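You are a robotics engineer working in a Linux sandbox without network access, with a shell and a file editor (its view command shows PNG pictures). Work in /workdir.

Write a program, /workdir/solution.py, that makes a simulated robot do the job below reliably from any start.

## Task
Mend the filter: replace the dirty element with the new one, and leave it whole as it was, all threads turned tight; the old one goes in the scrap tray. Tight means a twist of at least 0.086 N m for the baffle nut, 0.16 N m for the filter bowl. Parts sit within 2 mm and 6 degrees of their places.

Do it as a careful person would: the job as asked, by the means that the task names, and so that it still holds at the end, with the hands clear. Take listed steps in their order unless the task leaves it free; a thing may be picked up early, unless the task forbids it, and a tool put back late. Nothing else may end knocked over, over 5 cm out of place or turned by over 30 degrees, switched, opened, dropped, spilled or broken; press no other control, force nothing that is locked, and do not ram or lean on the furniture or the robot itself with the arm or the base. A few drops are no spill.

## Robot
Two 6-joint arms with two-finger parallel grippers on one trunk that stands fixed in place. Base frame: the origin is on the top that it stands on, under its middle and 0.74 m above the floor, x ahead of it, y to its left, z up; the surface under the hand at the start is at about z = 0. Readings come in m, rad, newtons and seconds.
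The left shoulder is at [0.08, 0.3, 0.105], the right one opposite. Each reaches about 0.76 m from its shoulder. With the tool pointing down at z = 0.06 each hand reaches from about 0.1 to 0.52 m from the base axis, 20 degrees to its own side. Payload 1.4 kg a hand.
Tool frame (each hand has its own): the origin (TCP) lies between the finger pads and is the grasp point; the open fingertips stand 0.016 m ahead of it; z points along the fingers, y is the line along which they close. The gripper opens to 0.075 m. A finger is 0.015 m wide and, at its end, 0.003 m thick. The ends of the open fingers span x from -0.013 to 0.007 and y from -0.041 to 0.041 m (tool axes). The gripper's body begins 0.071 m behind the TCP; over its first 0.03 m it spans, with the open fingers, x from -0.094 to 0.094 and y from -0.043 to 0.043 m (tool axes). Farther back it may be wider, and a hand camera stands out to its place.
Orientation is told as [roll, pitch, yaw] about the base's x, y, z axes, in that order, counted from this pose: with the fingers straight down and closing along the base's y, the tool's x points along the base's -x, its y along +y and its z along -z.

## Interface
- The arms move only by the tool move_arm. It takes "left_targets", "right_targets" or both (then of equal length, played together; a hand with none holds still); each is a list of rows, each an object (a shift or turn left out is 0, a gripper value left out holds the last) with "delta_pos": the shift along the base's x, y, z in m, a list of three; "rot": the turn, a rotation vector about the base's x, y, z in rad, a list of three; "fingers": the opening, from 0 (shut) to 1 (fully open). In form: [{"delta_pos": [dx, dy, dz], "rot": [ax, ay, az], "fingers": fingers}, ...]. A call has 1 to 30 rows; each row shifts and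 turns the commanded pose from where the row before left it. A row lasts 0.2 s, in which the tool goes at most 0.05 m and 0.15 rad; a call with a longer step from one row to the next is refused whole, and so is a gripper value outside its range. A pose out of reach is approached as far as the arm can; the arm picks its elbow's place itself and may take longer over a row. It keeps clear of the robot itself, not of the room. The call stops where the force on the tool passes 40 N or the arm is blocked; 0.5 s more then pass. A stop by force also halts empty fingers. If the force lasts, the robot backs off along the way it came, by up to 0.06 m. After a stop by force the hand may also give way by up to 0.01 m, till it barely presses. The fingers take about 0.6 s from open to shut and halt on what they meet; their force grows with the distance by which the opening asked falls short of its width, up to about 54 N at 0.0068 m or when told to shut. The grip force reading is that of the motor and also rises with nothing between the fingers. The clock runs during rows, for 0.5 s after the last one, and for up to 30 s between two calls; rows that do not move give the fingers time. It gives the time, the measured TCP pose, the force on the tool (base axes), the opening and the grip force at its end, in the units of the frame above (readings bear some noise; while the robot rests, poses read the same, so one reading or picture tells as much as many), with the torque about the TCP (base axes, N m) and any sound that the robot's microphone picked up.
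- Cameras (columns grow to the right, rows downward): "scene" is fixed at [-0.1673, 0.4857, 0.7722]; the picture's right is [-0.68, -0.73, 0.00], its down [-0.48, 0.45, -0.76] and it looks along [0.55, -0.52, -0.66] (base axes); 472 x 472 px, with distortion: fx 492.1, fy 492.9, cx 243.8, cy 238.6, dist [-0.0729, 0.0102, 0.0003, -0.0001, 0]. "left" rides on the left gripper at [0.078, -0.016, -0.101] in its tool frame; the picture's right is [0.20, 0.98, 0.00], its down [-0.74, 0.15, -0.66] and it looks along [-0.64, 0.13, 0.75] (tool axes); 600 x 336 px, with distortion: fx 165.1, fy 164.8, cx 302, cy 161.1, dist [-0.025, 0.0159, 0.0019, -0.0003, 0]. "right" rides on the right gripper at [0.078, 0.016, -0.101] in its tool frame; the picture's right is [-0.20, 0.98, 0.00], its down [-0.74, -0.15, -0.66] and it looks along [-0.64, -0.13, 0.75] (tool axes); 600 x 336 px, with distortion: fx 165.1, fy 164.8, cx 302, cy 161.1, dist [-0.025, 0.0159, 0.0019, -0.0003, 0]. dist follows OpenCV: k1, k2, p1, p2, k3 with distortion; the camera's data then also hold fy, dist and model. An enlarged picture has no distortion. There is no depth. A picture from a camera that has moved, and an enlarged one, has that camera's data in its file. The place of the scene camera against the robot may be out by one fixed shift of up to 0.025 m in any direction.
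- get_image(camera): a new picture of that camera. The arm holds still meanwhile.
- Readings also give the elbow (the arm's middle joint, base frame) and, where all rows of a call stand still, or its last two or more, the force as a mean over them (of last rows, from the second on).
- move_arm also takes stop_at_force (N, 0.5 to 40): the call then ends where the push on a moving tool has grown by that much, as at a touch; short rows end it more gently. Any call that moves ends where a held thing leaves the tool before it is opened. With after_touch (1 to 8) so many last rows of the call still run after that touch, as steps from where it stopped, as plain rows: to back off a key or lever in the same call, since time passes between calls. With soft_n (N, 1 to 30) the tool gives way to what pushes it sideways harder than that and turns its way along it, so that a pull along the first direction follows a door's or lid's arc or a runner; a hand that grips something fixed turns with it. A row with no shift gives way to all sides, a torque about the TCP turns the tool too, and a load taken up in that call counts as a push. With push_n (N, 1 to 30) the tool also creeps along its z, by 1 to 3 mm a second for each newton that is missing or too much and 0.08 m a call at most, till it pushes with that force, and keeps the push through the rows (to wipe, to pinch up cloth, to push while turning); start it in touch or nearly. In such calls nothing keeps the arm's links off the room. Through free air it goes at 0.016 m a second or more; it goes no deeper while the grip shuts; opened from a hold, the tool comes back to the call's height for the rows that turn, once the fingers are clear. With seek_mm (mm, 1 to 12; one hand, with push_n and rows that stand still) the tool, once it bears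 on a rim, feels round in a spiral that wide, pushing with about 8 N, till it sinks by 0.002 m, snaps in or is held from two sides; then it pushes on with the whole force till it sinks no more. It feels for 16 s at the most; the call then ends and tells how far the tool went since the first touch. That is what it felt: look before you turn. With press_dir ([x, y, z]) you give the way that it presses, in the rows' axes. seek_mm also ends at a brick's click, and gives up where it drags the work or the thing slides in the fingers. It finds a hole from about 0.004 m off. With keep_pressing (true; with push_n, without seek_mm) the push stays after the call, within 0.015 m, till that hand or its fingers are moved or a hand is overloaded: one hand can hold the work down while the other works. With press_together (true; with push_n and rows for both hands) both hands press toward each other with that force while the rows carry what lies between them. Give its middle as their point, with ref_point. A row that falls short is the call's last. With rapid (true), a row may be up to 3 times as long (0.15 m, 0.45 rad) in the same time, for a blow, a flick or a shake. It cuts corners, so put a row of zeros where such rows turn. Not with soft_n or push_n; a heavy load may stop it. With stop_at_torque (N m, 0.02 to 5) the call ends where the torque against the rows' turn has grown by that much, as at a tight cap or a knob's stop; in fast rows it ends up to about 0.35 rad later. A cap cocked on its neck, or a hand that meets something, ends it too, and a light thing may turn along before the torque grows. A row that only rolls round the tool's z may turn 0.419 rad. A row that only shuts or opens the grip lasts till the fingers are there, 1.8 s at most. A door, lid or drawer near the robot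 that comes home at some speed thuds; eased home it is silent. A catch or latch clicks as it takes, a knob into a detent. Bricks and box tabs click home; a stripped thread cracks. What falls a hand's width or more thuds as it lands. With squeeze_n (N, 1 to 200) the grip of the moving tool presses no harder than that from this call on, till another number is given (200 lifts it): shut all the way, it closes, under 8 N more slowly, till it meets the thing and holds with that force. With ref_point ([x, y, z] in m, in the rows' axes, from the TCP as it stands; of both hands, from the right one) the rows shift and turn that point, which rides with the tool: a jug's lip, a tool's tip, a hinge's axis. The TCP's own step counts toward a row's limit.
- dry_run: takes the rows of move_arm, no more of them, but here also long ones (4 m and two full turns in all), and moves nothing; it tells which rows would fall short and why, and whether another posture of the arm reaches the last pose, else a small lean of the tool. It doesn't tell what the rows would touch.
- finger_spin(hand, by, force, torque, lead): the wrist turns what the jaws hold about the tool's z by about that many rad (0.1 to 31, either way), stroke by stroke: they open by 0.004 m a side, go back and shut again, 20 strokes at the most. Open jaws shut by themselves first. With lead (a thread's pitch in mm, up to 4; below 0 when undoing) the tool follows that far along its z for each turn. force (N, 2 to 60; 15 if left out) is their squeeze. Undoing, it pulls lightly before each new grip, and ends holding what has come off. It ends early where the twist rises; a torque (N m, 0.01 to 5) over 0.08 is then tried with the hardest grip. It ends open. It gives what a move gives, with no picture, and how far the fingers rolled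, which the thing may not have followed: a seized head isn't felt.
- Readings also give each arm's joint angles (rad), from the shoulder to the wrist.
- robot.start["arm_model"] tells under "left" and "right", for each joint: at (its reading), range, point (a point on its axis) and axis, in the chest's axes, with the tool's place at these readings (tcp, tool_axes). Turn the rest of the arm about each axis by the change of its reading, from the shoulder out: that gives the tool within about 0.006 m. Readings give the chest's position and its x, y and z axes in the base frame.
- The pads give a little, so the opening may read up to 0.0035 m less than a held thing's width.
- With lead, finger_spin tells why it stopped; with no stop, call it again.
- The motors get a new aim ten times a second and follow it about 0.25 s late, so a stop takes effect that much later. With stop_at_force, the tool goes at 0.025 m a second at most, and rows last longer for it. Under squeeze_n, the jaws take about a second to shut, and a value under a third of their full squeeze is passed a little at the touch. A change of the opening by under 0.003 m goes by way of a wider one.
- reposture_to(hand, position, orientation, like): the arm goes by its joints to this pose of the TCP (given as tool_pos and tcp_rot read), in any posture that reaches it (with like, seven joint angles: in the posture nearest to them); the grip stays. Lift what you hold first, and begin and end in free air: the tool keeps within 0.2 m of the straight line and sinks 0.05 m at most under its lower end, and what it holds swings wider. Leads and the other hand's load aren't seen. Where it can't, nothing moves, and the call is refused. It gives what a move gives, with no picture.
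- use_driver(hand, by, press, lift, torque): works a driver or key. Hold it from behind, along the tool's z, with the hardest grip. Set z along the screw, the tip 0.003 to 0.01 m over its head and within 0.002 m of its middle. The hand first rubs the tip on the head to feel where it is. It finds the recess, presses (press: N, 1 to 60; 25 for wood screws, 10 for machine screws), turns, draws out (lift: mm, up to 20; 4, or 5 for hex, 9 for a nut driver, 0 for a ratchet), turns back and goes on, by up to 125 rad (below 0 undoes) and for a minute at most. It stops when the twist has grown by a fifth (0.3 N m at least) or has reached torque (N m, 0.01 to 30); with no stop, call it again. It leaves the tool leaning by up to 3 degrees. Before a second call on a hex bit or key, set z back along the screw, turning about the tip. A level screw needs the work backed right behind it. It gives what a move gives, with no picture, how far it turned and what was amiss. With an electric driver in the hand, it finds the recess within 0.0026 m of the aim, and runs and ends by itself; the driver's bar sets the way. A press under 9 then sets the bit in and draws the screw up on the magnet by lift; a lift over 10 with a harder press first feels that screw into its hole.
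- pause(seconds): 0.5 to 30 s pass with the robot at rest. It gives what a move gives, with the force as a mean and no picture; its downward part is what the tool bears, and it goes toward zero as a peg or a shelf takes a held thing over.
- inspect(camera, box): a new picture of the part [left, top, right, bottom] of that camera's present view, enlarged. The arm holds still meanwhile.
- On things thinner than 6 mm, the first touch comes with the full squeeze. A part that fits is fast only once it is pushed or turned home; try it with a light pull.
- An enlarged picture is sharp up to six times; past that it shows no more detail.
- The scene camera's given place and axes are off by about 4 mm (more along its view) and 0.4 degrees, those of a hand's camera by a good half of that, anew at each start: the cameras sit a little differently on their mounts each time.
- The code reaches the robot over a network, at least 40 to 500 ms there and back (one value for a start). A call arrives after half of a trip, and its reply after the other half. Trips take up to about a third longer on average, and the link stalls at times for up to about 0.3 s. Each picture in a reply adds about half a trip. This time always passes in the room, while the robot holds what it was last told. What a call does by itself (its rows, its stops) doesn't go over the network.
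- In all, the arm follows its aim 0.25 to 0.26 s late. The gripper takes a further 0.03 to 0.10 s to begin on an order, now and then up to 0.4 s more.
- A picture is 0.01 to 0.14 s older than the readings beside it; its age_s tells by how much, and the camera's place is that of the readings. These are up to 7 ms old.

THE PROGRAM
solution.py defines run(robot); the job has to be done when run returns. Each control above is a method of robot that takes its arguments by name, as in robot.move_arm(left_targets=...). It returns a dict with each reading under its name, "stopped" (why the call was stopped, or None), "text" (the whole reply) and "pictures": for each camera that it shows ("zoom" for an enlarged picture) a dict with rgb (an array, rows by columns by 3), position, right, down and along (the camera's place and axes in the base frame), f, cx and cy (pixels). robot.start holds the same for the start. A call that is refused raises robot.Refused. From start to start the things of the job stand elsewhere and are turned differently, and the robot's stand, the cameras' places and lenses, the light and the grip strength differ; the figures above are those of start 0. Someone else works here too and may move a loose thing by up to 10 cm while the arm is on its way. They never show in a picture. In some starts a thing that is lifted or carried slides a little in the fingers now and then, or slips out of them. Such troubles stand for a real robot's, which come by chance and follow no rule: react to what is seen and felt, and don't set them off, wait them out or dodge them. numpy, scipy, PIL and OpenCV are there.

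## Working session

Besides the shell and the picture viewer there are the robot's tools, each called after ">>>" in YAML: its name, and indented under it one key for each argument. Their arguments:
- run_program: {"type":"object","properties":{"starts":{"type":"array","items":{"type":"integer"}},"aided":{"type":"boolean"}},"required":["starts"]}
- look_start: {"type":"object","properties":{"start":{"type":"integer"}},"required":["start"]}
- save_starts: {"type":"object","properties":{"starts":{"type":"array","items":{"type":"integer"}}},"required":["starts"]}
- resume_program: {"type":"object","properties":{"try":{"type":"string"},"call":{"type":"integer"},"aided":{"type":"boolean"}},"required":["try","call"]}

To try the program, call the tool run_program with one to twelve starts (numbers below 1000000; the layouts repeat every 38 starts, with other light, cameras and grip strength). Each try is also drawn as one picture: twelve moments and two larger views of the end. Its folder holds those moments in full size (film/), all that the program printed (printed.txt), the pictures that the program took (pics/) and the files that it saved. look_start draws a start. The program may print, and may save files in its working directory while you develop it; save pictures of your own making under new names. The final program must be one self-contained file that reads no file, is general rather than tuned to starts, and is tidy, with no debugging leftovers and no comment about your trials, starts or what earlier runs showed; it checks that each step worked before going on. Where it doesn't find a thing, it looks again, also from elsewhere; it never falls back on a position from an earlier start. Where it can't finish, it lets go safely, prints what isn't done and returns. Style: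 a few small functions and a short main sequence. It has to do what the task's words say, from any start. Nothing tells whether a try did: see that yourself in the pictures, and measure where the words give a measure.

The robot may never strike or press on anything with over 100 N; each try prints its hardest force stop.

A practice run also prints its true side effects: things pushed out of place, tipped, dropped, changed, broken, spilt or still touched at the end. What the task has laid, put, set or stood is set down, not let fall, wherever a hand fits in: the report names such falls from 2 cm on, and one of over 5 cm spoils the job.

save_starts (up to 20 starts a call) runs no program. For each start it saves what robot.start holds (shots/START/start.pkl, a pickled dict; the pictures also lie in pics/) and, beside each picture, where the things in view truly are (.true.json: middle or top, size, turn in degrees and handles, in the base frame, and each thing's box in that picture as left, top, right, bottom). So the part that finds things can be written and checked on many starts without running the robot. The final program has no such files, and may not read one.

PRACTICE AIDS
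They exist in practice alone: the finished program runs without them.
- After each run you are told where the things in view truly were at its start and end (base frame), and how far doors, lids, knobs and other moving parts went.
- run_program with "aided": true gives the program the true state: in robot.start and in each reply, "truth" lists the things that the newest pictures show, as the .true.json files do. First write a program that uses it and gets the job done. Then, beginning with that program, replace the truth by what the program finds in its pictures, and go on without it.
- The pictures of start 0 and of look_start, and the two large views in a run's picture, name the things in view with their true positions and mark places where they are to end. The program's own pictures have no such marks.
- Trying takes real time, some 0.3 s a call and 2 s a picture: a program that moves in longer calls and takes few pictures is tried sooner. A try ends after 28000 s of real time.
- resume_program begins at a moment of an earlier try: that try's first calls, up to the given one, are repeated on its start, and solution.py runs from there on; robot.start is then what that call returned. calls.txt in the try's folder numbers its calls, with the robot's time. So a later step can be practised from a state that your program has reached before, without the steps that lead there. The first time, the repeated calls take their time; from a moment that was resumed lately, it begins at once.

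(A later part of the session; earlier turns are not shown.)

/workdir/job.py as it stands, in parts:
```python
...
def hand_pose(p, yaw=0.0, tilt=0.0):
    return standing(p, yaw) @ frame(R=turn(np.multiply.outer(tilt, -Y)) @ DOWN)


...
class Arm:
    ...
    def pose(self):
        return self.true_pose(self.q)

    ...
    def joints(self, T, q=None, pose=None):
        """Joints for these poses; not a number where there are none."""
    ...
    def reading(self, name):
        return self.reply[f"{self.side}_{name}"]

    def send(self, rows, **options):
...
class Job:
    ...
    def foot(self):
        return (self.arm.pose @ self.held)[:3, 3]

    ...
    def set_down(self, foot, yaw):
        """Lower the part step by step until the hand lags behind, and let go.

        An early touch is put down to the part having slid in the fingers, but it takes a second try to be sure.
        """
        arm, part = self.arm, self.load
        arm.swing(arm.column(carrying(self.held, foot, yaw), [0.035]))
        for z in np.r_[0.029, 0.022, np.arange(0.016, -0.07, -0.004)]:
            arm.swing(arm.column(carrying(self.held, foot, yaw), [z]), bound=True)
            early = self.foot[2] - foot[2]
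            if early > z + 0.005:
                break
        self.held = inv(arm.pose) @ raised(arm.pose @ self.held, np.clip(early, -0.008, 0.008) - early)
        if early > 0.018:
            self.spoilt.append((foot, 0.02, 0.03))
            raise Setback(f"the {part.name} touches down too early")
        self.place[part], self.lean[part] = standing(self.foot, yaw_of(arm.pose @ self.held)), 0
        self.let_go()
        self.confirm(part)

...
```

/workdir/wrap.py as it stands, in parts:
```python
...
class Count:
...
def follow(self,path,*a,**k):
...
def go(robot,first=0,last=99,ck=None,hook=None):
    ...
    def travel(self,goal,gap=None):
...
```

>>> run_program:
  starts: [49,56,72,73,74,75,76,77,83,95,99,108]
  aided: true

```text
start 49: the program ran to its end; ended at 549 s after 365 calls; force stops 0; side effects: none; picture: runs/034_start49/film.png
truly, at the start (base frame, m): new element middle [0.209, -0.253, 0.014], turned -58.0 degrees; baffle nut middle [0.268, -0.375, 0.091], turned -90.0 degrees; filter bowl middle [0.268, -0.375, 0.086], turned -90.0 degrees; bowl guard middle [0.268, -0.375, 0.074], turned -90.0 degrees; dirty element middle [0.268, -0.375, 0.068], turned -90.0 degrees; scrap tray top [0.186, -0.456, 0.004], turned -62.0 degrees; air filter leaflet middle [0.446, -0.37, 0.133], turned -80.0 degrees; signal tower leaflet middle [0.537, 0.185, 0.133], turned -90.0 degrees; scrap tray middle [0.186, -0.456, 0.015], turned 118.0 degrees; buzzer middle [0.318, 0.06, 0.014], turned 90.0 degrees; red lens middle [0.198, 0.08, 0.029], turned 90.0 degrees; green lens middle [0.228, -0.005, 0.029], turned 90.0 degrees
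truly, at the end (base frame, m): new element middle [0.268, -0.375, 0.068], turned -152.0 degrees; baffle nut middle [0.268, -0.375, 0.091], turned -65.0 degrees; filter bowl middle [0.268, -0.375, 0.086], turned 57.0 degrees; bowl guard middle [0.268, -0.375, 0.074], turned -84.0 degrees; dirty element middle [0.186, -0.457, 0.018], turned -39.0 degrees; scrap tray top [0.186, -0.456, 0.004], turned -62.0 degrees; air filter leaflet middle [0.446, -0.37, 0.133], turned -80.0 degrees; scrap tray middle [0.186, -0.456, 0.015], turned 118.0 degrees; buzzer middle [0.318, 0.06, 0.014], turned 90.0 degrees; signal tower leaflet middle [0.537, 0.185, 0.133], turned -90.0 degrees; green lens middle [0.228, -0.005, 0.029], turned 90.0 degrees
DONE t 549 calls 365

start 56: the program ran to its end; ended at 631 s after 388 calls; force stops 0; side effects: none; picture: runs/034_start56/film.png
truly, at the start (base frame, m): new element middle [0.176, 0.067, 0.014], turned -140.0 degrees; baffle nut middle [0.268, 0.075, 0.091], turned -90.0 degrees; filter bowl middle [0.268, 0.075, 0.086], turned -90.0 degrees; bowl guard middle [0.268, 0.075, 0.074], turned -90.0 degrees; dirty element middle [0.268, 0.075, 0.068], turned -90.0 degrees; scrap tray top [0.176, -0.055, 0.004], turned 68.0 degrees; green lens middle [0.228, 0.445, 0.029], turned 90.0 degrees; buzzer middle [0.318, 0.51, 0.014], turned 90.0 degrees; air filter leaflet middle [0.448, -0.002, 0.133], turned -85.0 degrees; scrap tray middle [0.176, -0.055, 0.015], turned -112.0 degrees; signal tower leaflet middle [0.537, 0.635, 0.133], turned -90.0 degrees
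truly, at the end (base frame, m): new element middle [0.268, 0.075, 0.068], turned -142.0 degrees; baffle nut middle [0.268, 0.075, 0.091], turned -64.0 degrees; filter bowl middle [0.268, 0.075, 0.086], turned 65.0 degrees; bowl guard middle [0.268, 0.075, 0.074], turned -89.0 degrees; dirty element middle [0.187, -0.06, 0.018], turned -98.0 degrees; scrap tray top [0.18, -0.054, 0.004], turned 69.0 degrees; green lens middle [0.228, 0.445, 0.029], turned 90.0 degrees; red lens middle [0.198, 0.53, 0.029], turned 90.0 degrees; scrap tray middle [0.18, -0.054, 0.015], turned -111.0 degrees; air filter leaflet middle [0.448, -0.002, 0.133], turned -85.0 degrees; signal tower leaflet middle [0.537, 0.635, 0.133], turned -90.0 degrees
DONE t 631 calls 388

start 72: the program ran to its end; ended at 682 s after 367 calls; force stops 0; side effects: none; picture: runs/034_start72/film.png
truly, at the start (base frame, m): new element middle [0.249, -0.204, 0.014], turned 166.0 degrees; baffle nut middle [0.268, -0.375, 0.091], turned -90.0 degrees; filter bowl middle [0.268, -0.375, 0.086], turned -90.0 degrees; bowl guard middle [0.268, -0.375, 0.074], turned -90.0 degrees; dirty element middle [0.268, -0.375, 0.068], turned -90.0 degrees; scrap tray top [0.137, -0.474, 0.004], turned 90.0 degrees; air filter leaflet middle [0.451, -0.341, 0.133], turned -90.0 degrees; signal tower leaflet middle [0.537, 0.185, 0.133], turned -90.0 degrees; buzzer middle [0.318, 0.06, 0.014], turned 90.0 degrees; scrap tray middle [0.137, -0.474, 0.015], turned -90.0 degrees; red lens middle [0.198, 0.08, 0.029], turned 90.0 degrees; green lens middle [0.228, -0.005, 0.029], turned 90.0 degrees
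truly, at the end (base frame, m): new element middle [0.268, -0.374, 0.068], turned 120.0 degrees; baffle nut middle [0.268, -0.375, 0.091], turned -61.0 degrees; filter bowl middle [0.268, -0.375, 0.086], turned 57.0 degrees; bowl guard middle [0.268, -0.375, 0.074], turned -89.0 degrees; dirty element middle [0.134, -0.473, 0.018], turned -75.0 degrees; scrap tray top [0.137, -0.474, 0.004], turned 90.0 degrees; air filter leaflet middle [0.451, -0.341, 0.133], turned -90.0 degrees; red lens middle [0.198, 0.08, 0.029], turned 90.0 degrees; scrap tray middle [0.137, -0.474, 0.015], turned -90.0 degrees; buzzer middle [0.318, 0.06, 0.014], turned 90.0 degrees; signal tower leaflet middle [0.537, 0.185, 0.133], turned -90.0 degrees; green lens middle [0.228, -0.005, 0.029], turned 90.0 degrees
DONE t 682 calls 367

start 73: the program ran to its end; ended at 654 s after 375 calls; force stops 0; side effects: none; picture: runs/034_start73/film.png
truly, at the start (base frame, m): new element middle [0.26, 0.121, 0.014], turned -85.0 degrees; baffle nut middle [0.318, 0.025, 0.091], turned -90.0 degrees; filter bowl middle [0.318, 0.025, 0.086], turned -90.0 degrees; bowl guard middle [0.318, 0.025, 0.074], turned -90.0 degrees; scrap tray top [0.229, -0.078, 0.004], turned 69.0 degrees; green lens middle [0.278, 0.395, 0.029], turned 90.0 degrees; buzzer middle [0.368, 0.46, 0.014], turned 90.0 degrees; red lens middle [0.248, 0.48, 0.029], turned 90.0 degrees; scrap tray middle [0.229, -0.078, 0.015], turned -111.0 degrees; air filter leaflet middle [0.524, -0.015, 0.133], turned -89.0 degrees; signal tower leaflet middle [0.587, 0.585, 0.133], turned -90.0 degrees
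truly, at the end (base frame, m): new element middle [0.318, 0.025, 0.068], turned -56.0 degrees; baffle nut middle [0.318, 0.025, 0.091], turned -61.0 degrees; filter bowl middle [0.318, 0.025, 0.086], turned 57.0 degrees; bowl guard middle [0.318, 0.025, 0.074], turned -89.0 degrees; dirty element middle [0.229, -0.081, 0.018], turned -64.0 degrees; scrap tray top [0.229, -0.078, 0.004], turned 69.0 degrees; green lens middle [0.278, 0.395, 0.029], turned 90.0 degrees; scrap tray middle [0.229, -0.078, 0.015], turned -111.0 degrees; air filter leaflet middle [0.524, -0.015, 0.133], turned -89.0 degrees; signal tower leaflet middle [0.587, 0.585, 0.133], turned -90.0 degrees
DONE t 654 calls 375

start 74: the program ran to its end; ended at 653 s after 362 calls; force stops 0; side effects: none; picture: runs/034_start74/film.png
truly, at the start (base frame, m): new element middle [0.31, -0.176, 0.014], turned 154.0 degrees; baffle nut middle [0.268, -0.275, 0.091], turned -90.0 degrees; filter bowl middle [0.268, -0.275, 0.086], turned -90.0 degrees; bowl guard middle [0.268, -0.275, 0.074], turned -90.0 degrees; dirty element middle [0.268, -0.275, 0.068], turned -90.0 degrees; air filter leaflet middle [0.492, -0.221, 0.133], turned -95.0 degrees; signal tower leaflet middle [0.537, 0.285, 0.133], turned -90.0 degrees; buzzer middle [0.318, 0.16, 0.014], turned 90.0 degrees; green lens middle [0.228, 0.095, 0.029], turned 90.0 degrees; scrap tray middle [0.192, -0.44, 0.015], turned -53.0 degrees
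truly, at the end (base frame, m): new element middle [0.268, -0.275, 0.068], turned 56.0 degrees; baffle nut middle [0.268, -0.275, 0.091], turned -61.0 degrees; filter bowl middle [0.268, -0.275, 0.086], turned 56.0 degrees; bowl guard middle [0.268, -0.275, 0.074], turned -89.0 degrees; dirty element middle [0.193, -0.437, 0.018], turned -60.0 degrees; scrap tray top [0.192, -0.44, 0.004], turned 127.0 degrees; red lens middle [0.198, 0.18, 0.029], turned 90.0 degrees; buzzer middle [0.318, 0.16, 0.014], turned 90.0 degrees; scrap tray middle [0.192, -0.44, 0.015], turned -53.0 degrees; green lens middle [0.228, 0.095, 0.029], turned 90.0 degrees; air filter leaflet middle [0.492, -0.221, 0.133], turned -95.0 degrees; signal tower leaflet middle [0.537, 0.285, 0.133], turned -90.0 degrees
DONE t 653 calls 362

start 75: the program ran to its end; ended at 566 s after 376 calls; force stops 0; side effects: none; picture: runs/034_start75/film.png
truly, at the start (base frame, m): new element middle [0.377, -0.071, 0.014], turned -173.0 degrees; baffle nut middle [0.368, 0.075, 0.091], turned -90.0 degrees; filter bowl middle [0.368, 0.075, 0.086], turned -90.0 degrees; bowl guard middle [0.368, 0.075, 0.074], turned -90.0 degrees; dirty element middle [0.368, 0.075, 0.068], turned -90.0 degrees; scrap tray top [0.285, -0.094, 0.004], turned 69.0 degrees; green lens middle [0.328, 0.445, 0.029], turned 90.0 degrees; air filter leaflet middle [0.553, 0.139, 0.133], turned -79.0 degrees; buzzer middle [0.418, 0.51, 0.014], turned 90.0 degrees; scrap tray middle [0.285, -0.094, 0.015], turned -111.0 degrees; red lens middle [0.298, 0.53, 0.029], turned 90.0 degrees; signal tower leaflet middle [0.637, 0.635, 0.133], turned -90.0 degrees
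truly, at the end (base frame, m): new element middle [0.368, 0.075, 0.068], turned 167.0 degrees; baffle nut middle [0.368, 0.075, 0.091], turned -49.0 degrees; filter bowl middle [0.368, 0.075, 0.086], turned -42.0 degrees; bowl guard middle [0.368, 0.075, 0.074], turned -90.0 degrees; dirty element middle [0.288, -0.094, 0.018], turned -72.0 degrees; scrap tray top [0.285, -0.094, 0.004], turned 69.0 degrees; green lens middle [0.328, 0.445, 0.029], turned 90.0 degrees; scrap tray middle [0.285, -0.094, 0.015], turned -111.0 degrees; red lens middle [0.298, 0.53, 0.029], turned 90.0 degrees; buzzer middle [0.418, 0.51, 0.014], turned 90.0 degrees; air filter leaflet middle [0.553, 0.139, 0.133], turned -79.0 degrees
DONE t 566 calls 376

start 76: the program ran to its end; ended at 580 s after 374 calls; force stops 0; side effects: none; picture: runs/034_start76/film.png
truly, at the start (base frame, m): new element middle [0.228, 0.089, 0.014], turned 23.0 degrees; baffle nut middle [0.368, 0.075, 0.091], turned -90.0 degrees; filter bowl middle [0.368, 0.075, 0.086], turned -90.0 degrees; bowl guard middle [0.368, 0.075, 0.074], turned -90.0 degrees; dirty element middle [0.368, 0.075, 0.068], turned -90.0 degrees; scrap tray top [0.338, -0.125, 0.004], turned 97.0 degrees; green lens middle [0.328, 0.445, 0.029], turned 90.0 degrees; air filter leaflet middle [0.555, 0.179, 0.133], turned -83.0 degrees; scrap tray middle [0.338, -0.125, 0.015], turned -83.0 degrees; buzzer middle [0.418, 0.51, 0.014], turned 90.0 degrees; red lens middle [0.298, 0.53, 0.029], turned 90.0 degrees; signal tower leaflet middle [0.637, 0.635, 0.133], turned -90.0 degrees
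truly, at the end (base frame, m): new element middle [0.368, 0.075, 0.068], turned -13.0 degrees; baffle nut middle [0.368, 0.075, 0.091], turned -64.0 degrees; filter bowl middle [0.368, 0.075, 0.086], turned -41.0 degrees; bowl guard middle [0.368, 0.075, 0.074], turned -90.0 degrees; dirty element middle [0.337, -0.124, 0.018], turned -41.0 degrees; scrap tray top [0.338, -0.125, 0.004], turned 97.0 degrees; green lens middle [0.328, 0.445, 0.029], turned 90.0 degrees; scrap tray middle [0.338, -0.125, 0.015], turned -83.0 degrees; red lens middle [0.298, 0.53, 0.029], turned 90.0 degrees; buzzer middle [0.418, 0.51, 0.014], turned 90.0 degrees; air filter leaflet middle [0.555, 0.179, 0.133], turned -83.0 degrees
DONE t 580 calls 374

start 77: the program ran to its end; ended at 558 s after 375 calls; force stops 0; side effects: none; picture: runs/034_start77/film.png
truly, at the start (base frame, m): new element middle [0.33, 0.156, 0.014], turned -176.0 degrees; baffle nut middle [0.368, 0.075, 0.091], turned -90.0 degrees; filter bowl middle [0.368, 0.075, 0.086], turned -90.0 degrees; bowl guard middle [0.368, 0.075, 0.074], turned -90.0 degrees; dirty element middle [0.368, 0.075, 0.068], turned -90.0 degrees; scrap tray top [0.245, -0.067, 0.004], turned 93.0 degrees; green lens middle [0.328, 0.445, 0.029], turned 90.0 degrees; buzzer middle [0.418, 0.51, 0.014], turned 90.0 degrees; red lens middle [0.298, 0.53, 0.029], turned 90.0 degrees; air filter leaflet middle [0.574, 0.07, 0.133], turned -82.0 degrees; scrap tray middle [0.245, -0.067, 0.015], turned -87.0 degrees; signal tower leaflet middle [0.637, 0.635, 0.133], turned -90.0 degrees
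truly, at the end (base frame, m): new element middle [0.368, 0.074, 0.068], turned -141.0 degrees; baffle nut middle [0.368, 0.075, 0.091], turned -54.0 degrees; filter bowl middle [0.368, 0.075, 0.086], turned 57.0 degrees; bowl guard middle [0.368, 0.075, 0.074], turned -89.0 degrees; dirty element middle [0.245, -0.068, 0.018], turned -57.0 degrees; scrap tray top [0.245, -0.067, 0.004], turned 93.0 degrees; green lens middle [0.328, 0.445, 0.029], turned 90.0 degrees; red lens middle [0.298, 0.53, 0.029], turned 90.0 degrees; scrap tray middle [0.245, -0.067, 0.015], turned -87.0 degrees; air filter leaflet middle [0.574, 0.07, 0.133], turned -82.0 degrees
DONE t 558 calls 375

start 83: the program ran to its end; ended at 695 s after 428 calls; force stops 0; side effects: none; picture: runs/034_start83/film.png
truly, at the start (base frame, m): baffle nut middle [0.368, 0.075, 0.091], turned -90.0 degrees; filter bowl middle [0.368, 0.075, 0.086], turned -90.0 degrees; bowl guard middle [0.368, 0.075, 0.074], turned -90.0 degrees; dirty element middle [0.368, 0.075, 0.068], turned -90.0 degrees; scrap tray top [0.315, -0.114, 0.004], turned 90.0 degrees; green lens middle [0.328, 0.445, 0.029], turned 90.0 degrees; scrap tray middle [0.315, -0.114, 0.015], turned -90.0 degrees; buzzer middle [0.418, 0.51, 0.014], turned 90.0 degrees; air filter leaflet middle [0.532, 0.081, 0.133], turned -93.0 degrees; red lens middle [0.298, 0.53, 0.029], turned 90.0 degrees; signal tower leaflet middle [0.637, 0.635, 0.133], turned -90.0 degrees
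truly, at the end (base frame, m): new element middle [0.368, 0.075, 0.068], turned 23.0 degrees; baffle nut middle [0.368, 0.075, 0.091], turned -57.0 degrees; filter bowl middle [0.368, 0.075, 0.086], turned 58.0 degrees; bowl guard middle [0.368, 0.075, 0.074], turned -89.0 degrees; dirty element middle [0.316, -0.114, 0.018], turned -44.0 degrees; scrap tray top [0.315, -0.114, 0.004], turned 90.0 degrees; green lens middle [0.328, 0.445, 0.029], turned 90.0 degrees; scrap tray middle [0.315, -0.114, 0.015], turned -90.0 degrees; red lens middle [0.298, 0.53, 0.029], turned 90.0 degrees; buzzer middle [0.418, 0.51, 0.014], turned 90.0 degrees; air filter leaflet middle [0.532, 0.081, 0.133], turned -93.0 degrees
Setback with the dirty element: the dirty element touches down too early
DONE t 695 calls 428

start 95: the program ran to its end; ended at 587 s after 379 calls; force stops 0; side effects: none; picture: runs/034_start95/film.png
truly, at the start (base frame, m): new element middle [0.367, 0.162, 0.014], turned 31.0 degrees; baffle nut middle [0.368, 0.075, 0.091], turned -90.0 degrees; filter bowl middle [0.368, 0.075, 0.086], turned -90.0 degrees; bowl guard middle [0.368, 0.075, 0.074], turned -90.0 degrees; dirty element middle [0.368, 0.075, 0.068], turned -90.0 degrees; green lens middle [0.328, 0.445, 0.029], turned 90.0 degrees; air filter leaflet middle [0.525, 0.129, 0.133], turned -94.0 degrees; buzzer middle [0.418, 0.51, 0.014], turned 90.0 degrees; red lens middle [0.298, 0.53, 0.029], turned 90.0 degrees; signal tower leaflet middle [0.637, 0.635, 0.133], turned -90.0 degrees
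truly, at the end (base frame, m): new element middle [0.368, 0.075, 0.068], turned 94.0 degrees; baffle nut middle [0.368, 0.075, 0.091], turned -55.0 degrees; filter bowl middle [0.368, 0.075, 0.086], turned 55.0 degrees; bowl guard middle [0.368, 0.075, 0.074], turned -90.0 degrees; dirty element middle [0.25, -0.093, 0.018], turned 156.0 degrees; scrap tray top [0.25, -0.09, 0.004], turned 118.0 degrees; green lens middle [0.328, 0.445, 0.029], turned 90.0 degrees; scrap tray middle [0.25, -0.09, 0.015], turned -62.0 degrees; red lens middle [0.298, 0.53, 0.029], turned 90.0 degrees; buzzer middle [0.418, 0.51, 0.014], turned 90.0 degrees; air filter leaflet middle [0.525, 0.129, 0.133], turned -94.0 degrees
DONE t 587 calls 379

start 99: the program ran to its end; ended at 581 s after 381 calls; force stops 0; side effects: none; picture: runs/034_start99/film.png
truly, at the start (base frame, m): new element middle [0.276, -0.464, 0.014], turned -5.0 degrees; baffle nut middle [0.268, -0.325, 0.091], turned -90.0 degrees; filter bowl middle [0.268, -0.325, 0.086], turned -90.0 degrees; bowl guard middle [0.268, -0.325, 0.074], turned -90.0 degrees; dirty element middle [0.268, -0.325, 0.068], turned -90.0 degrees; air filter leaflet middle [0.483, -0.277, 0.133], turned -92.0 degrees; signal tower leaflet middle [0.537, 0.235, 0.133], turned -90.0 degrees; buzzer middle [0.318, 0.11, 0.014], turned 90.0 degrees; red lens middle [0.198, 0.13, 0.029], turned 90.0 degrees; green lens middle [0.228, 0.045, 0.029], turned 90.0 degrees; scrap tray middle [0.162, -0.455, 0.015], turned -86.0 degrees
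truly, at the end (base frame, m): new element middle [0.268, -0.324, 0.068], turned 26.0 degrees; baffle nut middle [0.268, -0.325, 0.091], turned -64.0 degrees; filter bowl middle [0.268, -0.325, 0.086], turned 61.0 degrees; bowl guard middle [0.268, -0.325, 0.074], turned -91.0 degrees; dirty element middle [0.162, -0.454, 0.018], turned -81.0 degrees; scrap tray top [0.162, -0.456, 0.004], turned 94.0 degrees; red lens middle [0.198, 0.13, 0.029], turned 90.0 degrees; air filter leaflet middle [0.483, -0.277, 0.133], turned -92.0 degrees; scrap tray middle [0.162, -0.456, 0.015], turned -86.0 degrees; buzzer middle [0.318, 0.11, 0.014], turned 90.0 degrees; green lens middle [0.228, 0.045, 0.029], turned 90.0 degrees; signal tower leaflet middle [0.537, 0.235, 0.133], turned -90.0 degrees
DONE t 581 calls 381

start 108: the program ran to its end; ended at 732 s after 361 calls; force stops 0; side effects: none; picture: runs/034_start108/film.png
truly, at the start (base frame, m): new element middle [0.353, -0.418, 0.014], turned 111.0 degrees; baffle nut middle [0.368, -0.325, 0.091], turned -90.0 degrees; filter bowl middle [0.368, -0.325, 0.086], turned -90.0 degrees; bowl guard middle [0.368, -0.325, 0.074], turned -90.0 degrees; dirty element middle [0.368, -0.325, 0.068], turned -90.0 degrees; scrap tray top [0.321, -0.177, 0.004], turned 3.0 degrees; air filter leaflet middle [0.528, -0.273, 0.133], turned -96.0 degrees; scrap tray middle [0.321, -0.177, 0.015], turned -177.0 degrees; red lens middle [0.298, 0.13, 0.029], turned 90.0 degrees; buzzer middle [0.418, 0.11, 0.014], turned 90.0 degrees; signal tower leaflet middle [0.637, 0.235, 0.133], turned -90.0 degrees; green lens middle [0.328, 0.045, 0.029], turned 90.0 degrees
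truly, at the end (base frame, m): new element middle [0.368, -0.325, 0.068], turned 89.0 degrees; baffle nut middle [0.368, -0.325, 0.091], turned -64.0 degrees; filter bowl middle [0.368, -0.325, 0.086], turned 59.0 degrees; bowl guard middle [0.368, -0.325, 0.074], turned -90.0 degrees; dirty element middle [0.32, -0.174, 0.018], turned 1.0 degrees; scrap tray top [0.321, -0.177, 0.004], turned 3.0 degrees; scrap tray middle [0.321, -0.177, 0.015], turned -177.0 degrees; red lens middle [0.298, 0.13, 0.029], turned 90.0 degrees; air filter leaflet middle [0.528, -0.273, 0.133], turned -96.0 degrees; buzzer middle [0.418, 0.11, 0.014], turned 90.0 degrees; green lens middle [0.328, 0.045, 0.029], turned 90.0 degrees; signal tower leaflet middle [0.637, 0.235, 0.133], turned -90.0 degrees
DONE t 732 calls 361
```

```bash
cd /workdir; python ev.py 034 | cut -c1-500; grep -h "  touch" runs/034*/log.txt | awk '$(NF-2)<40 {printf "%s/%s ", $(NF-2), $NF}'
```

```text
start49 DONE t 549 calls 365 sv 43 tw [0.37, 0.5] [0.56, 0.69, 0.7] (99,) | s7@315 slid 19
start56 DONE t 631 calls 388 sv 80 tw [0.27, 0.76] [0.48, 0.57, 0.57] (99,) | s4@249 scrap tray [4.0, 1.0, 0.0] since 248
start72 DONE t 682 calls 367 sv 48 tw [0.36, 0.64] [0.45, 0.53, 0.65] (99,) | 
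start73 DONE t 654 calls 375 sv 55 tw [0.25, 0.59] [0.45, 0.59, 0.68] (99,) | 
start74 DONE t 653 calls 362 sv 47 tw [0.31, 0.66] [0.55, 0.55, 0.55] (99,) | s6@246 slid 5
start75 DONE t 566 calls 376 sv 52 tw [0.31, 0.58] [0.42, 0.54, 0.67] (99,) | s6@244 moved baffle nut 52
start76 DONE t 580 calls 374 sv 56 tw [0.29, 0.72] [0.44, 0.49, 0.66] (99,) | 
start77 DONE t 558 calls 375 sv 48 tw [0.25, 0.72] [0.4, 0.51, 0.65] (99,) | 
start83 DONE t 695 calls 428 sv 57 tw [0.25, 0.63] [0.43, 0.13, 0.58] (99,) | s4@227 SB set_down the dirty element touches down too early 
start95 DONE t 587 calls 379 sv 47 tw [0.28, 0.71] [0.41, 0.55, 0.66] (10.6, 'g', 's7@341') | s6@257 SHORT | s6@258 NOENTER | s6@259 SHORT
start99 DONE t 581 calls 381 sv 52 tw [0.3, 0.68] [0.57, 0.62, 0.67] (99,) | 
start108 DONE t 732 calls 361 sv 39 tw [0.3, 0.57] [0.6, 0.58, 0.62] (11.0, 'g', 's7@330') | s5@215 moved new element 77 | s7@313 slid -4
1.5/8.3 1.2/6.2 -0.6/8.6 3.8/6.8 8.0/6.5 1.1/3.9 -1.1/8.0 6.9/10.5 -1.7/5.3 0.0/10.0 -2.5/9.2 6.9/5.2 0.6/10.6 4.4/9.8 1.6/7.9 4.9/10.2 0.6/10.9 2.8/7.3 -0.4/10.4 9.2/5.6 1.1/7.8 2.4/6.2 3.2/9.8 6.1/12.9 0.2/9.7 4.6/7.0 0.0/9.1 5.1/3.6 -0.8/7.5 2.7/9.3 1.2/5.5 6.0/6.6 0.4/8.4 1.1/7.4 -2.1/6.3 6.7/7.4 -0.5/9.7 2.2/7.3 -1.0/8.6 -8.0/9.6 1.3/2.7 -0.5/9.2 0.5/9.6 -1.1/10.8 5.4/4.6 -0.1/9.1 3.2/8.8 1.5/5.3 4.0/10.7 
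```

```bash
cd /workdir; awk -F'[][ ]' '$2>=212 && $2<=285' runs/034_start83/log.txt | cut -c1-230 | grep -v "stroke\|comes_off" | head -40; echo;  awk -F'[][ ]' '$2>=250 && $2<=272' runs/034_start95/log.txt | cut -c1-250; grep -h "pick_up filter bowl\|pull" runs/034_start7[56]/log.txt | cut -c1-150 | tr '\n' ' '
```

```text
[212 335] grip dirty element  tcp [355.4, 70.8, 72.8] roll -0.00 lean 17 gap 0.0236 F [0.3, 0.3, 1.2] Mz 0.05 foot-axis [0.0, -0.0, 54.0] 
[213 337] take_off dirty element  tcp [356.4, 70.6, 112.8] roll -0.01 lean 16 gap 0.0236 F [-1.2, 2.1, -3.0] Mz 0.03 foot-axis [1.0, -0.2, 94.0] 
[214 337]   pull 0.25
[215 340] travel  tcp [285.2, -103.5, 66.2] roll -0.86 lean 16 gap 0.0236 F [3.0, -6.7, 0.6] Mz 0.11 foot-axis [-72.0, -175.3, 47.4] 
[216 340]   fit measure 0.42 d [6.6, -5.6, 1.4] [0.0, -0.0, 0.8]
[216 340] measure scrap tray False  est [286.2, -106.1, 17.1] lean 0.0 true ([0.315, -0.114, 0.015], -90.0, 0, 216)
[218 340]   fit measure 0.46 d [-10.3, -14.0, -1.1] [0.0, 0.1, 0.8]
[218 340] measure scrap tray False  est [286.2, -106.1, 17.1] lean 0.0 true ([0.315, -0.114, 0.015], -90.0, 0, 218)
[219 347] travel  tcp [125.7, 80.2, 204.1] roll 1.03 lean 8 gap 0.0232 F [2.1, -2.5, 4.0] Mz -0.05 foot-axis [-233.6, 7.5, 185.5] 
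[221 347]   fit measure 0.94 d [-3.7, 7.5, 0.6] [0.1, 0.1, 0.7]
[221 347] measure scrap tray True  est [308.0, -122.7, 15.6] lean 0.0 true ([0.315, -0.114, 0.015], -90.0, 0, 221)
[221 347] search   
[223 352] travel  tcp [306.6, -119.8, 59.4] roll 0.53 lean 16 gap 0.0232 F [6.9, -13.4, 1.6] Mz 0.0 foot-axis [-48.6, -189.0, 40.5] 
[224 352]   fit measure 0.79 d [-3.0, 3.6, 0.8] [0.4, -0.1, 0.1]
[224 352] measure scrap tray True  est [305.0, -119.1, 16.4] lean 0.0 true ([0.315, -0.114, 0.015], -90.0, 0, 224)
[227 355] SETBACK in set_down the dirty element touches down too early tcp [300.8, -120.3, 51.4] roll 0.52 lean 17 gap 0.0232 F [1.8, -2.5, 1.5] Mz -0.07 foot-axis [-54.3, -189.9, 13.4]
[230 356]   pull 0.5
[231 362] travel  tcp [356.2, 220.5, 89.3] roll 0.40 lean 17 gap 0.0232 F [1.0, -0.7, 2.1] Mz 0.03 foot-axis [1.3, 150.3, 51.4] 
[246 376]   touch dirty element -8.0 Fz 9.6
[249 380] let_go  tcp [359.7, 220.0, 55.1] roll 0.41 lean 16 gap 0.0492 F [0.2, 0.2, -2.7] Mz -0.01 
[250 380]   fit measure 0.87 d [0.7, 0.0, 7.3] [0.1, -0.2, -0.0]
[250 380] measure dirty element True  est [361.2, 220.2, 13.3] lean 0.0 true ([0.372, 0.225, 0.014], -59.0, 0, 250)
[250 380] set_down  tcp [359.7, 220.0, 55.1] roll 0.41 lean 16 gap 0.0492 F [0.2, 0.2, -2.7] Mz -0.01 
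[250 380] free_hand  tcp [359.7, 220.0, 55.1] roll 0.41 lean 16 gap 0.0492 F [0.2, 0.2, -2.7] Mz -0.01 
[250 380]   pull 0.5
[251 383] travel  tcp [357.2, 67.9, 170.3] roll -0.01 lean 17 gap 0.0492 F [-4.0, 4.4, -4.8] Mz -0.03 
[252 383]   fit calibrate 0.74 d [0.6, 0.1, 0.2] [0.0, 0.4, -0.0]
[253 383]   fit height_on_filter 0.13 d [0.1, 0.1, -0.2] [-0.0, -0.0, -0.0]
[253 383] height_on_filter dirty element   est None lean 0.0 true ([0.372, 0.225, 0.014], -59.0, 0, 253) z None
[255 383]   fit measure 0.12 d [9.3, -11.5, -0.1] [0.0, 0.0, 0.0]
[255 383]   fit measure 0.21 d [-13.0, -0.4, -2.7] [-0.0, -0.0, -4.1]
[255 383] measure dirty element False  est None lean 0.0 true ([0.372, 0.225, 0.014], -59.0, 0, 255)
[255 383]   pull 0.25
[256 390] travel  tcp [262.7, 195.3, 198.8] roll 1.84 lean 8 gap 0.0492 F [2.6, -2.2, 3.0] Mz -0.06 
[258 390]   fit measure 0.95 d [-1.0, 0.2, -1.5] [0.3, -0.3, -0.0]
[258 390]   fit measure 0.39 d [-2.4, -1.0, -0.6] [-0.0, 0.0, -11.2]
[258 390] measure dirty element True  est [361.8, 220.8, 12.5] lean 0.0 true ([0.372, 0.225, 0.014], -59.0, 0, 258)
[258 390] search   
[259 390]   pull 0.25
[260 395] travel  tcp [361.2, 224.5, 61.3] roll 0.41 lean 17 gap 0.0492 F [0.9, -0.3, 3.1] Mz 0.05 

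[250 358] travel  tcp [369.2, 68.4, 125.3] roll 1.90 lean 1 gap 0.0187 F [-5.5, 5.2, -3.8] Mz -0.04 foot-axis [3.8, 0.3, 101.3] 
[251 358]   fit see_load 0.79 d [-0.8, -1.8, -1.5] [-0.0, -1.8, -0.0]
[251 358] see_load   est [368.4, 66.5, 112.8] lean 0.0 true ([0.373, 0.075, 0.113], -72.0, 0, 251) held [1.9, 0.2, 21.5] [1.8, 0.0]
[252 358]   fit calibrate 0.68 d [-1.9, -1.7, -0.6] [0.1, -0.0, -0.1]
[257 365]   SHORT move_arm s end (1 is at the shoulder); short by 0.004 m and 0.332 rad) right_tool_pos: [0.2559, -0.2995, 0.1921] right_tcp_rot: [-0.002, -0.198, 0.0] right_wri
[257 365] stroke True tcp [365.9, 66.2, 112.0] roll 0.13 lean 2 gap 0.0187 F [3.8, -3.1, 0.9] Mz 0.09 foot-axis [-2.1, -0.6, 90.6] 
[258 369] comes_off True tcp [371.0, 71.4, 120.2] roll 2.17 lean 5 gap 0.0187 F [0.8, 0.5, 0.3] Mz -0.05 foot-axis [5.1, -0.6, 98.9] 
[258 369] enters baffle nut False tcp [371.0, 71.4, 120.2] roll 2.17 lean 5 gap 0.0187 F [0.8, 0.5, 0.3] Mz -0.05 foot-axis [5.1, -0.6, 98.9] 
[259 370]   SHORT move_arm s end (1 is at the shoulder); short by 0.004 m and 0.087 rad) right_tool_pos: [0.2559, -0.2994, 0.1921] right_tcp_rot: [-0.002, -0.198, 0.0] right_wri
[259 370] travel  tcp [370.3, 72.4, 121.9] roll 2.23 lean 5 gap 0.0187 F [6.2, -3.4, 3.2] Mz 0.01 foot-axis [4.6, 0.4, 100.7] 
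[260 370]   fit see_load 0.77 d [-0.3, 1.2, 1.5] [-0.1, -0.4, -0.0]
[260 370] see_load   est [370.1, 70.3, 108.4] lean 0.0 true ([0.372, 0.076, 0.109], -52.0, 1, 260) held [0.6, 0.3, 22.7] [2.2, 0.1]
[261 370]   fit calibrate 0.68 d [-0.2, 0.6, -0.4] [0.0, -0.0, 0.0]
[265 378] stroke True tcp [363.6, 67.6, 111.9] roll -1.89 lean 2 gap 0.0187 F [2.9, -3.0, 3.8] Mz 0.05 foot-axis [-0.6, -0.2, 89.3] 
[267 379] comes_off False tcp [363.2, 67.3, 112.1] roll -1.89 lean 3 gap 0.0187 F [1.0, -1.2, 0.7] Mz -0.06 foot-axis [-0.8, -0.5, 89.4] 
[267 379] enters baffle nut True tcp [363.2, 67.3, 112.1] roll -1.89 lean 3 gap 0.0187 F [1.0, -1.2, 0.7] Mz -0.06 foot-axis [-0.8, -0.5, 89.4] 
[269 384] stroke True tcp [364.4, 67.8, 110.9] roll 1.90 lean 0 gap 0.0446 F [-1.1, 1.6, -1.4] Mz -0.07 
[271 386] grip baffle nut  tcp [366.4, 68.7, 114.7] roll 1.91 lean 0 gap 0.0187 F [-2.9, 1.4, 0.7] Mz -0.01 foot-axis [-0.0, -0.0, 88.7] 
[272 392] stroke True tcp [365.0, 68.4, 114.5] roll -1.89 lean 1 gap 0.0187 F [3.6, -2.9, 2.0] Mz 0.05 foot-axis [0.0, 0.3, 88.6] 
[53 56]   pull 0.25 [77 82]   pull 0.25 [120 149]   pull 0.5 [184 270]   pull 0.25 [200 285]   pull 0.25 [242 328]   pull 0.25 [258 346]   pull 0.25 [318 483] pick_up filter bowl  tcp [283.3, 196.3, 32.3] roll 0.35 lean 0 gap 0.0432 F [0.4, -0.2, 2.1] Mz 0.03 foot-axis [-74.8, 115.5, -1.7]  [375 563]   pull 0.25 [80 86]   pull 0.25 [124 158]   pull 0.25 [321 500] pick_up filter bowl  tcp [215.3, 183.5, 32.7] roll 0.14 lean 1 gap 0.0432 F [0.3, 0.8, 1.1] Mz 0.01 foot-axis [-145.1, 105.8, -1.3]  [355 556]   pull 0.25 [373 577]   pull 0.25 
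```

```bash
cd /workdir; grep "STEP [67]" runs/034_start95/log.txt; sed -i "s/log('  SHORT',k,r\['text'\]\[r\['text'\].find('short')-30:\]\[:150\].replace('\\\\n',' '))/log('  SHORT',k,r['text'][:r['text'].find('short')+330].replace('\\\\n',' ')[-500:],[r.get(s+'_joint angles') for s in ('left','right')])/" wrap.py; grep -n "SHORT" wrap.py; python - <<'E'
s=open('/workdir/job.py').read()
def rep(a,b):
    global s
    assert s.count(a)==1,(s.count(a),a)
    s=s.replace(a,b)
rep("""        for z in np.r_[0.029, 0.022, np.arange(0.016, -0.07, -0.004)]:
""","""        free = arm.reading("wrist_force")[2]
        for z in np.r_[0.029, 0.022, np.arange(0.016, -0.07, -0.004)]:
""")
rep("""            early = self.foot[2] - foot[2]
            if early > z + 0.005:
""","""            early, push = self.foot[2] - foot[2], arm.reading("wrist_force")[2] - free
            if (early - z) / 0.012 + push / 8 > 1:
""")
rep("step by step until the hand lags behind, and let go","step by step until the hand lags behind and pushes, and let go")
open('/workdir/job.py','w').write(s)
E
cat > solution.py <<'E'
import sys; sys.path.insert(0,'/workdir')
import wrap
def run(robot): wrap.go(robot,first=6,last=7,ck='/workdir/runs/034_start95/ck_6.pkl')
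E
```

```text
[241 343] === STEP 6 screw the baffle nut tight
[313 491] === STEP 7 screw the filter bowl tight
19:            if 'short' in r['text'] and (k!='dry_run' or S.get('verbose')): log('  SHORT',k,r['text'][:r['text'].find('short')+330].replace('\n',' ')[-500:],[r.get(s+'_joint angles') for s in ('left','right')])
```

>>> resume_program:
  try: "034_start95"
  call: 241
  aided: true

```text
start 95: the program ran to its end; ended at 487 s after 66 calls; force stops 0; side effects: none; picture: runs/035_start95/film.png
truly, at the start (base frame, m): new element middle [0.367, 0.162, 0.014], turned 31.0 degrees; baffle nut middle [0.368, 0.075, 0.091], turned -90.0 degrees; filter bowl middle [0.368, 0.075, 0.086], turned -90.0 degrees; bowl guard middle [0.368, 0.075, 0.074], turned -90.0 degrees; dirty element middle [0.368, 0.075, 0.068], turned -90.0 degrees; green lens middle [0.328, 0.445, 0.029], turned 90.0 degrees; air filter leaflet middle [0.525, 0.129, 0.133], turned -94.0 degrees; buzzer middle [0.418, 0.51, 0.014], turned 90.0 degrees; red lens middle [0.298, 0.53, 0.029], turned 90.0 degrees; signal tower leaflet middle [0.637, 0.635, 0.133], turned -90.0 degrees
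truly, at the end (base frame, m): new element middle [0.368, 0.075, 0.068], turned 94.0 degrees; baffle nut middle [0.368, 0.075, 0.091], turned -60.0 degrees; filter bowl middle [0.284, 0.187, 0.042], turned -44.0 degrees; bowl guard middle [0.243, 0.086, 0.03], turned -112.0 degrees; dirty element middle [0.25, -0.093, 0.018], turned 156.0 degrees; scrap tray top [0.25, -0.09, 0.004], turned 118.0 degrees; air filter leaflet middle [0.525, 0.129, 0.133], turned -94.0 degrees; scrap tray middle [0.25, -0.09, 0.015], turned -62.0 degrees; green lens middle [0.328, 0.445, 0.029], turned 90.0 degrees
DONE t 486 calls 307
```

```bash
cd /workdir; sed -n 1,24p runs/035_start95/log.txt | cut -c1-800
```

```text
[241 344] === STEP 6 screw the baffle nut tight
[242 344]   pull 0.75
[243 348] travel  tcp [236.8, 317.7, 53.7] roll 0.77 lean 0 gap 0.0472 F [0.5, 1.5, 1.8] Mz -0.03 
[244 348]   fit measure 0.99 d [1.4, -0.7, 0.2] [0.0, -0.1, -0.0]
[244 348] measure baffle nut True  est [239.9, 319.3, 7.9] lean 0.0 true ([0.241, 0.324, 0.009], -138.0, 0, 244)
[247 354] grip baffle nut  tcp [239.3, 318.9, 24.0] roll 0.77 lean 0 gap 0.0187 F [0.6, 0.4, 1.7] Mz -0.02 foot-axis [-126.4, 250.6, -0.0] 
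[247 354] pick_up baffle nut  tcp [239.3, 318.9, 24.0] roll 0.77 lean 0 gap 0.0187 F [0.6, 0.4, 1.7] Mz -0.02 foot-axis [-126.4, 250.6, -0.0] 
[248 354]   pull 0.25
[249 357] travel  tcp [367.2, 68.7, 122.5] roll 1.90 lean 0 gap 0.0187 F [-5.0, 3.2, -1.9] Mz -0.02 foot-axis [1.4, 0.5, 98.5] 
[250 357]   fit see_load 0.72 d [-0.2, 0.2, -0.0] [-0.0, -0.9, -0.0]
[250 357] see_load   est [366.9, 68.8, 107.5] lean 0.0 true ([0.371, 0.077, 0.108], -73.0, 1, 250) held [-0.1, 0.2, 24.0] [0.9, 0.0]
[251 357]   fit calibrate 0.69 d [-1.4, -2.0, 0.6] [0.0, 0.1, -0.1]
[256 366] stroke True tcp [364.5, 68.3, 113.3] roll -1.89 lean 1 gap 0.0187 F [6.3, -5.0, 3.9] Mz 0.1 foot-axis [-1.0, 0.3, 89.3] 
[258 367] comes_off False tcp [364.3, 68.1, 113.4] roll -1.89 lean 1 gap 0.0187 F [4.6, -3.7, 3.0] Mz 0.0 foot-axis [-1.4, 0.2, 89.4] 
[258 367] enters baffle nut True tcp [364.3, 68.1, 113.4] roll -1.89 lean 1 gap 0.0187 F [4.6, -3.7, 3.0] Mz 0.0 foot-axis [-1.4, 0.2, 89.4] 
[260 372] stroke True tcp [365.7, 67.7, 113.7] roll 1.89 lean 1 gap 0.0446 F [4.6, -1.1, 1.4] Mz -0.05 
[261 374] grip baffle nut  tcp [365.4, 67.4, 113.3] roll 1.90 lean 1 gap 0.0187 F [2.9, -1.0, -0.2] Mz -0.06 foot-axis [0.0, 0.0, 88.7] 
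[262 380] stroke True tcp [366.3, 70.3, 112.9] roll -1.89 lean 0 gap 0.0187 F [0.3, -0.4, 0.3] Mz 0.08 foot-axis [-0.6, 1.9, 88.3] 
[264 384] stroke True tcp [366.3, 67.9, 112.0] roll 1.90 lean 0 gap 0.045 F [4.9, -2.3, 2.5] Mz -0.07 
[265 386] grip baffle nut  tcp [365.8, 67.9, 112.0] roll 1.91 lean 0 gap 0.0187 F [4.2, -2.7, 0.6] Mz -0.04 foot-axis [-0.0, -0.0, 88.0] 
[266 392] stroke True tcp [366.1, 69.7, 111.8] roll -1.89 lean 1 gap 0.0187 F [3.2, -3.0, 1.8] Mz 0.01 foot-axis [-0.1, 1.5, 87.7] 
[268 397] stroke True tcp [365.5, 67.0, 111.6] roll 1.90 lean 0 gap 0.0446 F [1.4, -1.1, -0.4] Mz -0.05 
[269 398] grip baffle nut  tcp [365.5, 67.5, 111.4] roll 1.91 lean 0 gap 0.0187 F [3.8, -1.5, 1.6] Mz -0.01 foot-axis [0.0, -0.0, 87.2] 
[270 405] stroke True tcp [366.1, 69.8, 111.3] roll -1.89 lean 1 gap 0.0187 F [1.9, -2.5, 1.4] Mz 0.07 foot-axis [-0.7, 1.3, 87.2] 
```

```bash
cd /workdir; cat > solution.py <<'E'
import sys; sys.path.insert(0,'/workdir')
import wrap, numpy as np
J=wrap.J
def run(robot):
    def hook(j,i):
        a=j.arm
        p=a.base*[1,1,0]+0.38*np.array([np.cos(-0.2),np.sin(-0.2),0])
        j.travel(J.hand_pose(p+0.1*J.Z,-0.2+1.9))
        for z in np.arange(0.11,0.2,0.008):
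            q=a.joints(J.hand_pose(p+z*J.Z,-0.2+1.9)); a.follow(q[None])
            t=a.reply['text']
            print(round(z,3),'want',q[3].round(3),'got',a.q[3].round(3),a.reading('joint angles')[4],'z',a.pose[2,3].round(4),t[:t.find('left_tool')][:260] if 'short' in t and t.find('short')<t.find('left_tool') else t[t.find('short')-200:][:300] if 'short' in t else '')
            if 'short' in t: break
        s=np.linspace(0,1,15)[1:]
        q=a.joints(J.hand_pose(p+(z+0.004)*J.Z,-0.2+1.9-3.8*s)); a.follow(q,rapid=True,bound=True)
        t=a.reply['text'];print(t[t.find('short')-300:][:450],a.reply['stopped'],a.q)
        a.send([{}]);print(a.q,'short' in a.reply['text'])
        a.send([{'delta_pos':[0,0,-0.02]}]);print(a.q,'short' in a.reply['text'],a.pose[2,3])
        raise RuntimeError('end')
    wrap.go(robot,first=6,last=7,ck='/workdir/runs/034_start95/ck_6.pkl',hook=hook)
E
```

```text
(no output)
```

>>> resume_program:
  try: "034_start95"
  call: 241
  aided: true

```text
start 95: the program ran to its end; ended at 360 s after 13 calls; force stops 0; side effects: none; picture: runs/036_start95/film.png
truly, at the start (base frame, m): new element middle [0.367, 0.162, 0.014], turned 31.0 degrees; baffle nut middle [0.368, 0.075, 0.091], turned -90.0 degrees; filter bowl middle [0.368, 0.075, 0.086], turned -90.0 degrees; bowl guard middle [0.368, 0.075, 0.074], turned -90.0 degrees; dirty element middle [0.368, 0.075, 0.068], turned -90.0 degrees; green lens middle [0.328, 0.445, 0.029], turned 90.0 degrees; air filter leaflet middle [0.525, 0.129, 0.133], turned -94.0 degrees; buzzer middle [0.418, 0.51, 0.014], turned 90.0 degrees; red lens middle [0.298, 0.53, 0.029], turned 90.0 degrees; signal tower leaflet middle [0.637, 0.635, 0.133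], turned -90.0 degrees
truly, at the end (base frame, m): new element middle [0.368, 0.075, 0.068], turned 94.0 degrees; baffle nut middle [0.241, 0.324, 0.009], turned -138.0 degrees; filter bowl middle [0.284, 0.187, 0.042], turned -44.0 degrees; bowl guard middle [0.243, 0.086, 0.03], turned -112.0 degrees; dirty element middle [0.25, -0.093, 0.018], turned 156.0 degrees; scrap tray top [0.25, -0.09, 0.004], turned 118.0 degrees; air filter leaflet middle [0.525, 0.129, 0.133], turned -94.0 degrees; green lens middle [0.328, 0.445, 0.029], turned 90.0 degrees; scrap tray middle [0.25, -0.09, 0.015], turned -62.0 degrees; buzzer middle [0.418, 0.51, 0.014], turned 90.0 degrees; red lens middle [0.298, 0.53, 0.029], turned 90.0 degrees
0.11 want 1.312 got 1.311 1.311 z 0.1079 
0.118 want 1.344 got 1.351 1.349 z 0.1186 
0.126 want 1.376 got 1.38 1.379 z 0.1266 
0.134 want 1.409 got 1.402 1.4 z 0.134 
0.142 want 1.442 got 1.437 1.436 z 0.1413 
0.15 want 1.476 got 1.483 1.48 z 0.1515 
0.158 want 1.51 got 1.504 1.501 z 0.157 
0.166 want 1.546 got 1.532 1.531 z 0.1645 
0.174 want 1.582 got 1.53 1.531 z 0.1645 : [0.079, 0.379, 0.0, 1.215, 1.531, 1.599, 1.744]
left_elbow: [0.1769, 0.2909, 0.35]
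left hand out of reach, approached as far as the arm can: row 1 (row 1: joint 4 at its end (1 is at the shoulder); short by 0.011 m and 0.017 rad)
right_tool_pos: [0.256, -0.2994, 0.1919]
right_tcp_rot: [-0.002, -0.
.9]
left_moment: [0.01, 0.01, 0.03]
left_finger_gap: 0.0493
left_finger_force: 0.0
left_joint angles: [0.077, 0.379, 0.0, 1.215, 1.529, 1.599, 1.674]
left_elbow: [0.1769, 0.2909, 0.35]
left hand out of reach, approached as far as the arm can: row 1 (row 1: joint 4 at its end (1 is at the shoulder); short by 0.012 m and 0.209 rad)
right_tool_pos: [0.256, -0.2994, 0.1919]
right_tcp_rot: [-0.002, -0.197, 0.0]
right_wrist_force: [0.3, -0.1, -0.8]
rig None [0.078 0.379 1.213 1.531 1.599 1.674]
[0.078 0.379 1.213 1.531 1.599 1.674] False
[0.08  0.379 1.297 1.453 1.598 1.671] False 0.14409840052456807
FAILED RuntimeError('end') t 360 call 254
```

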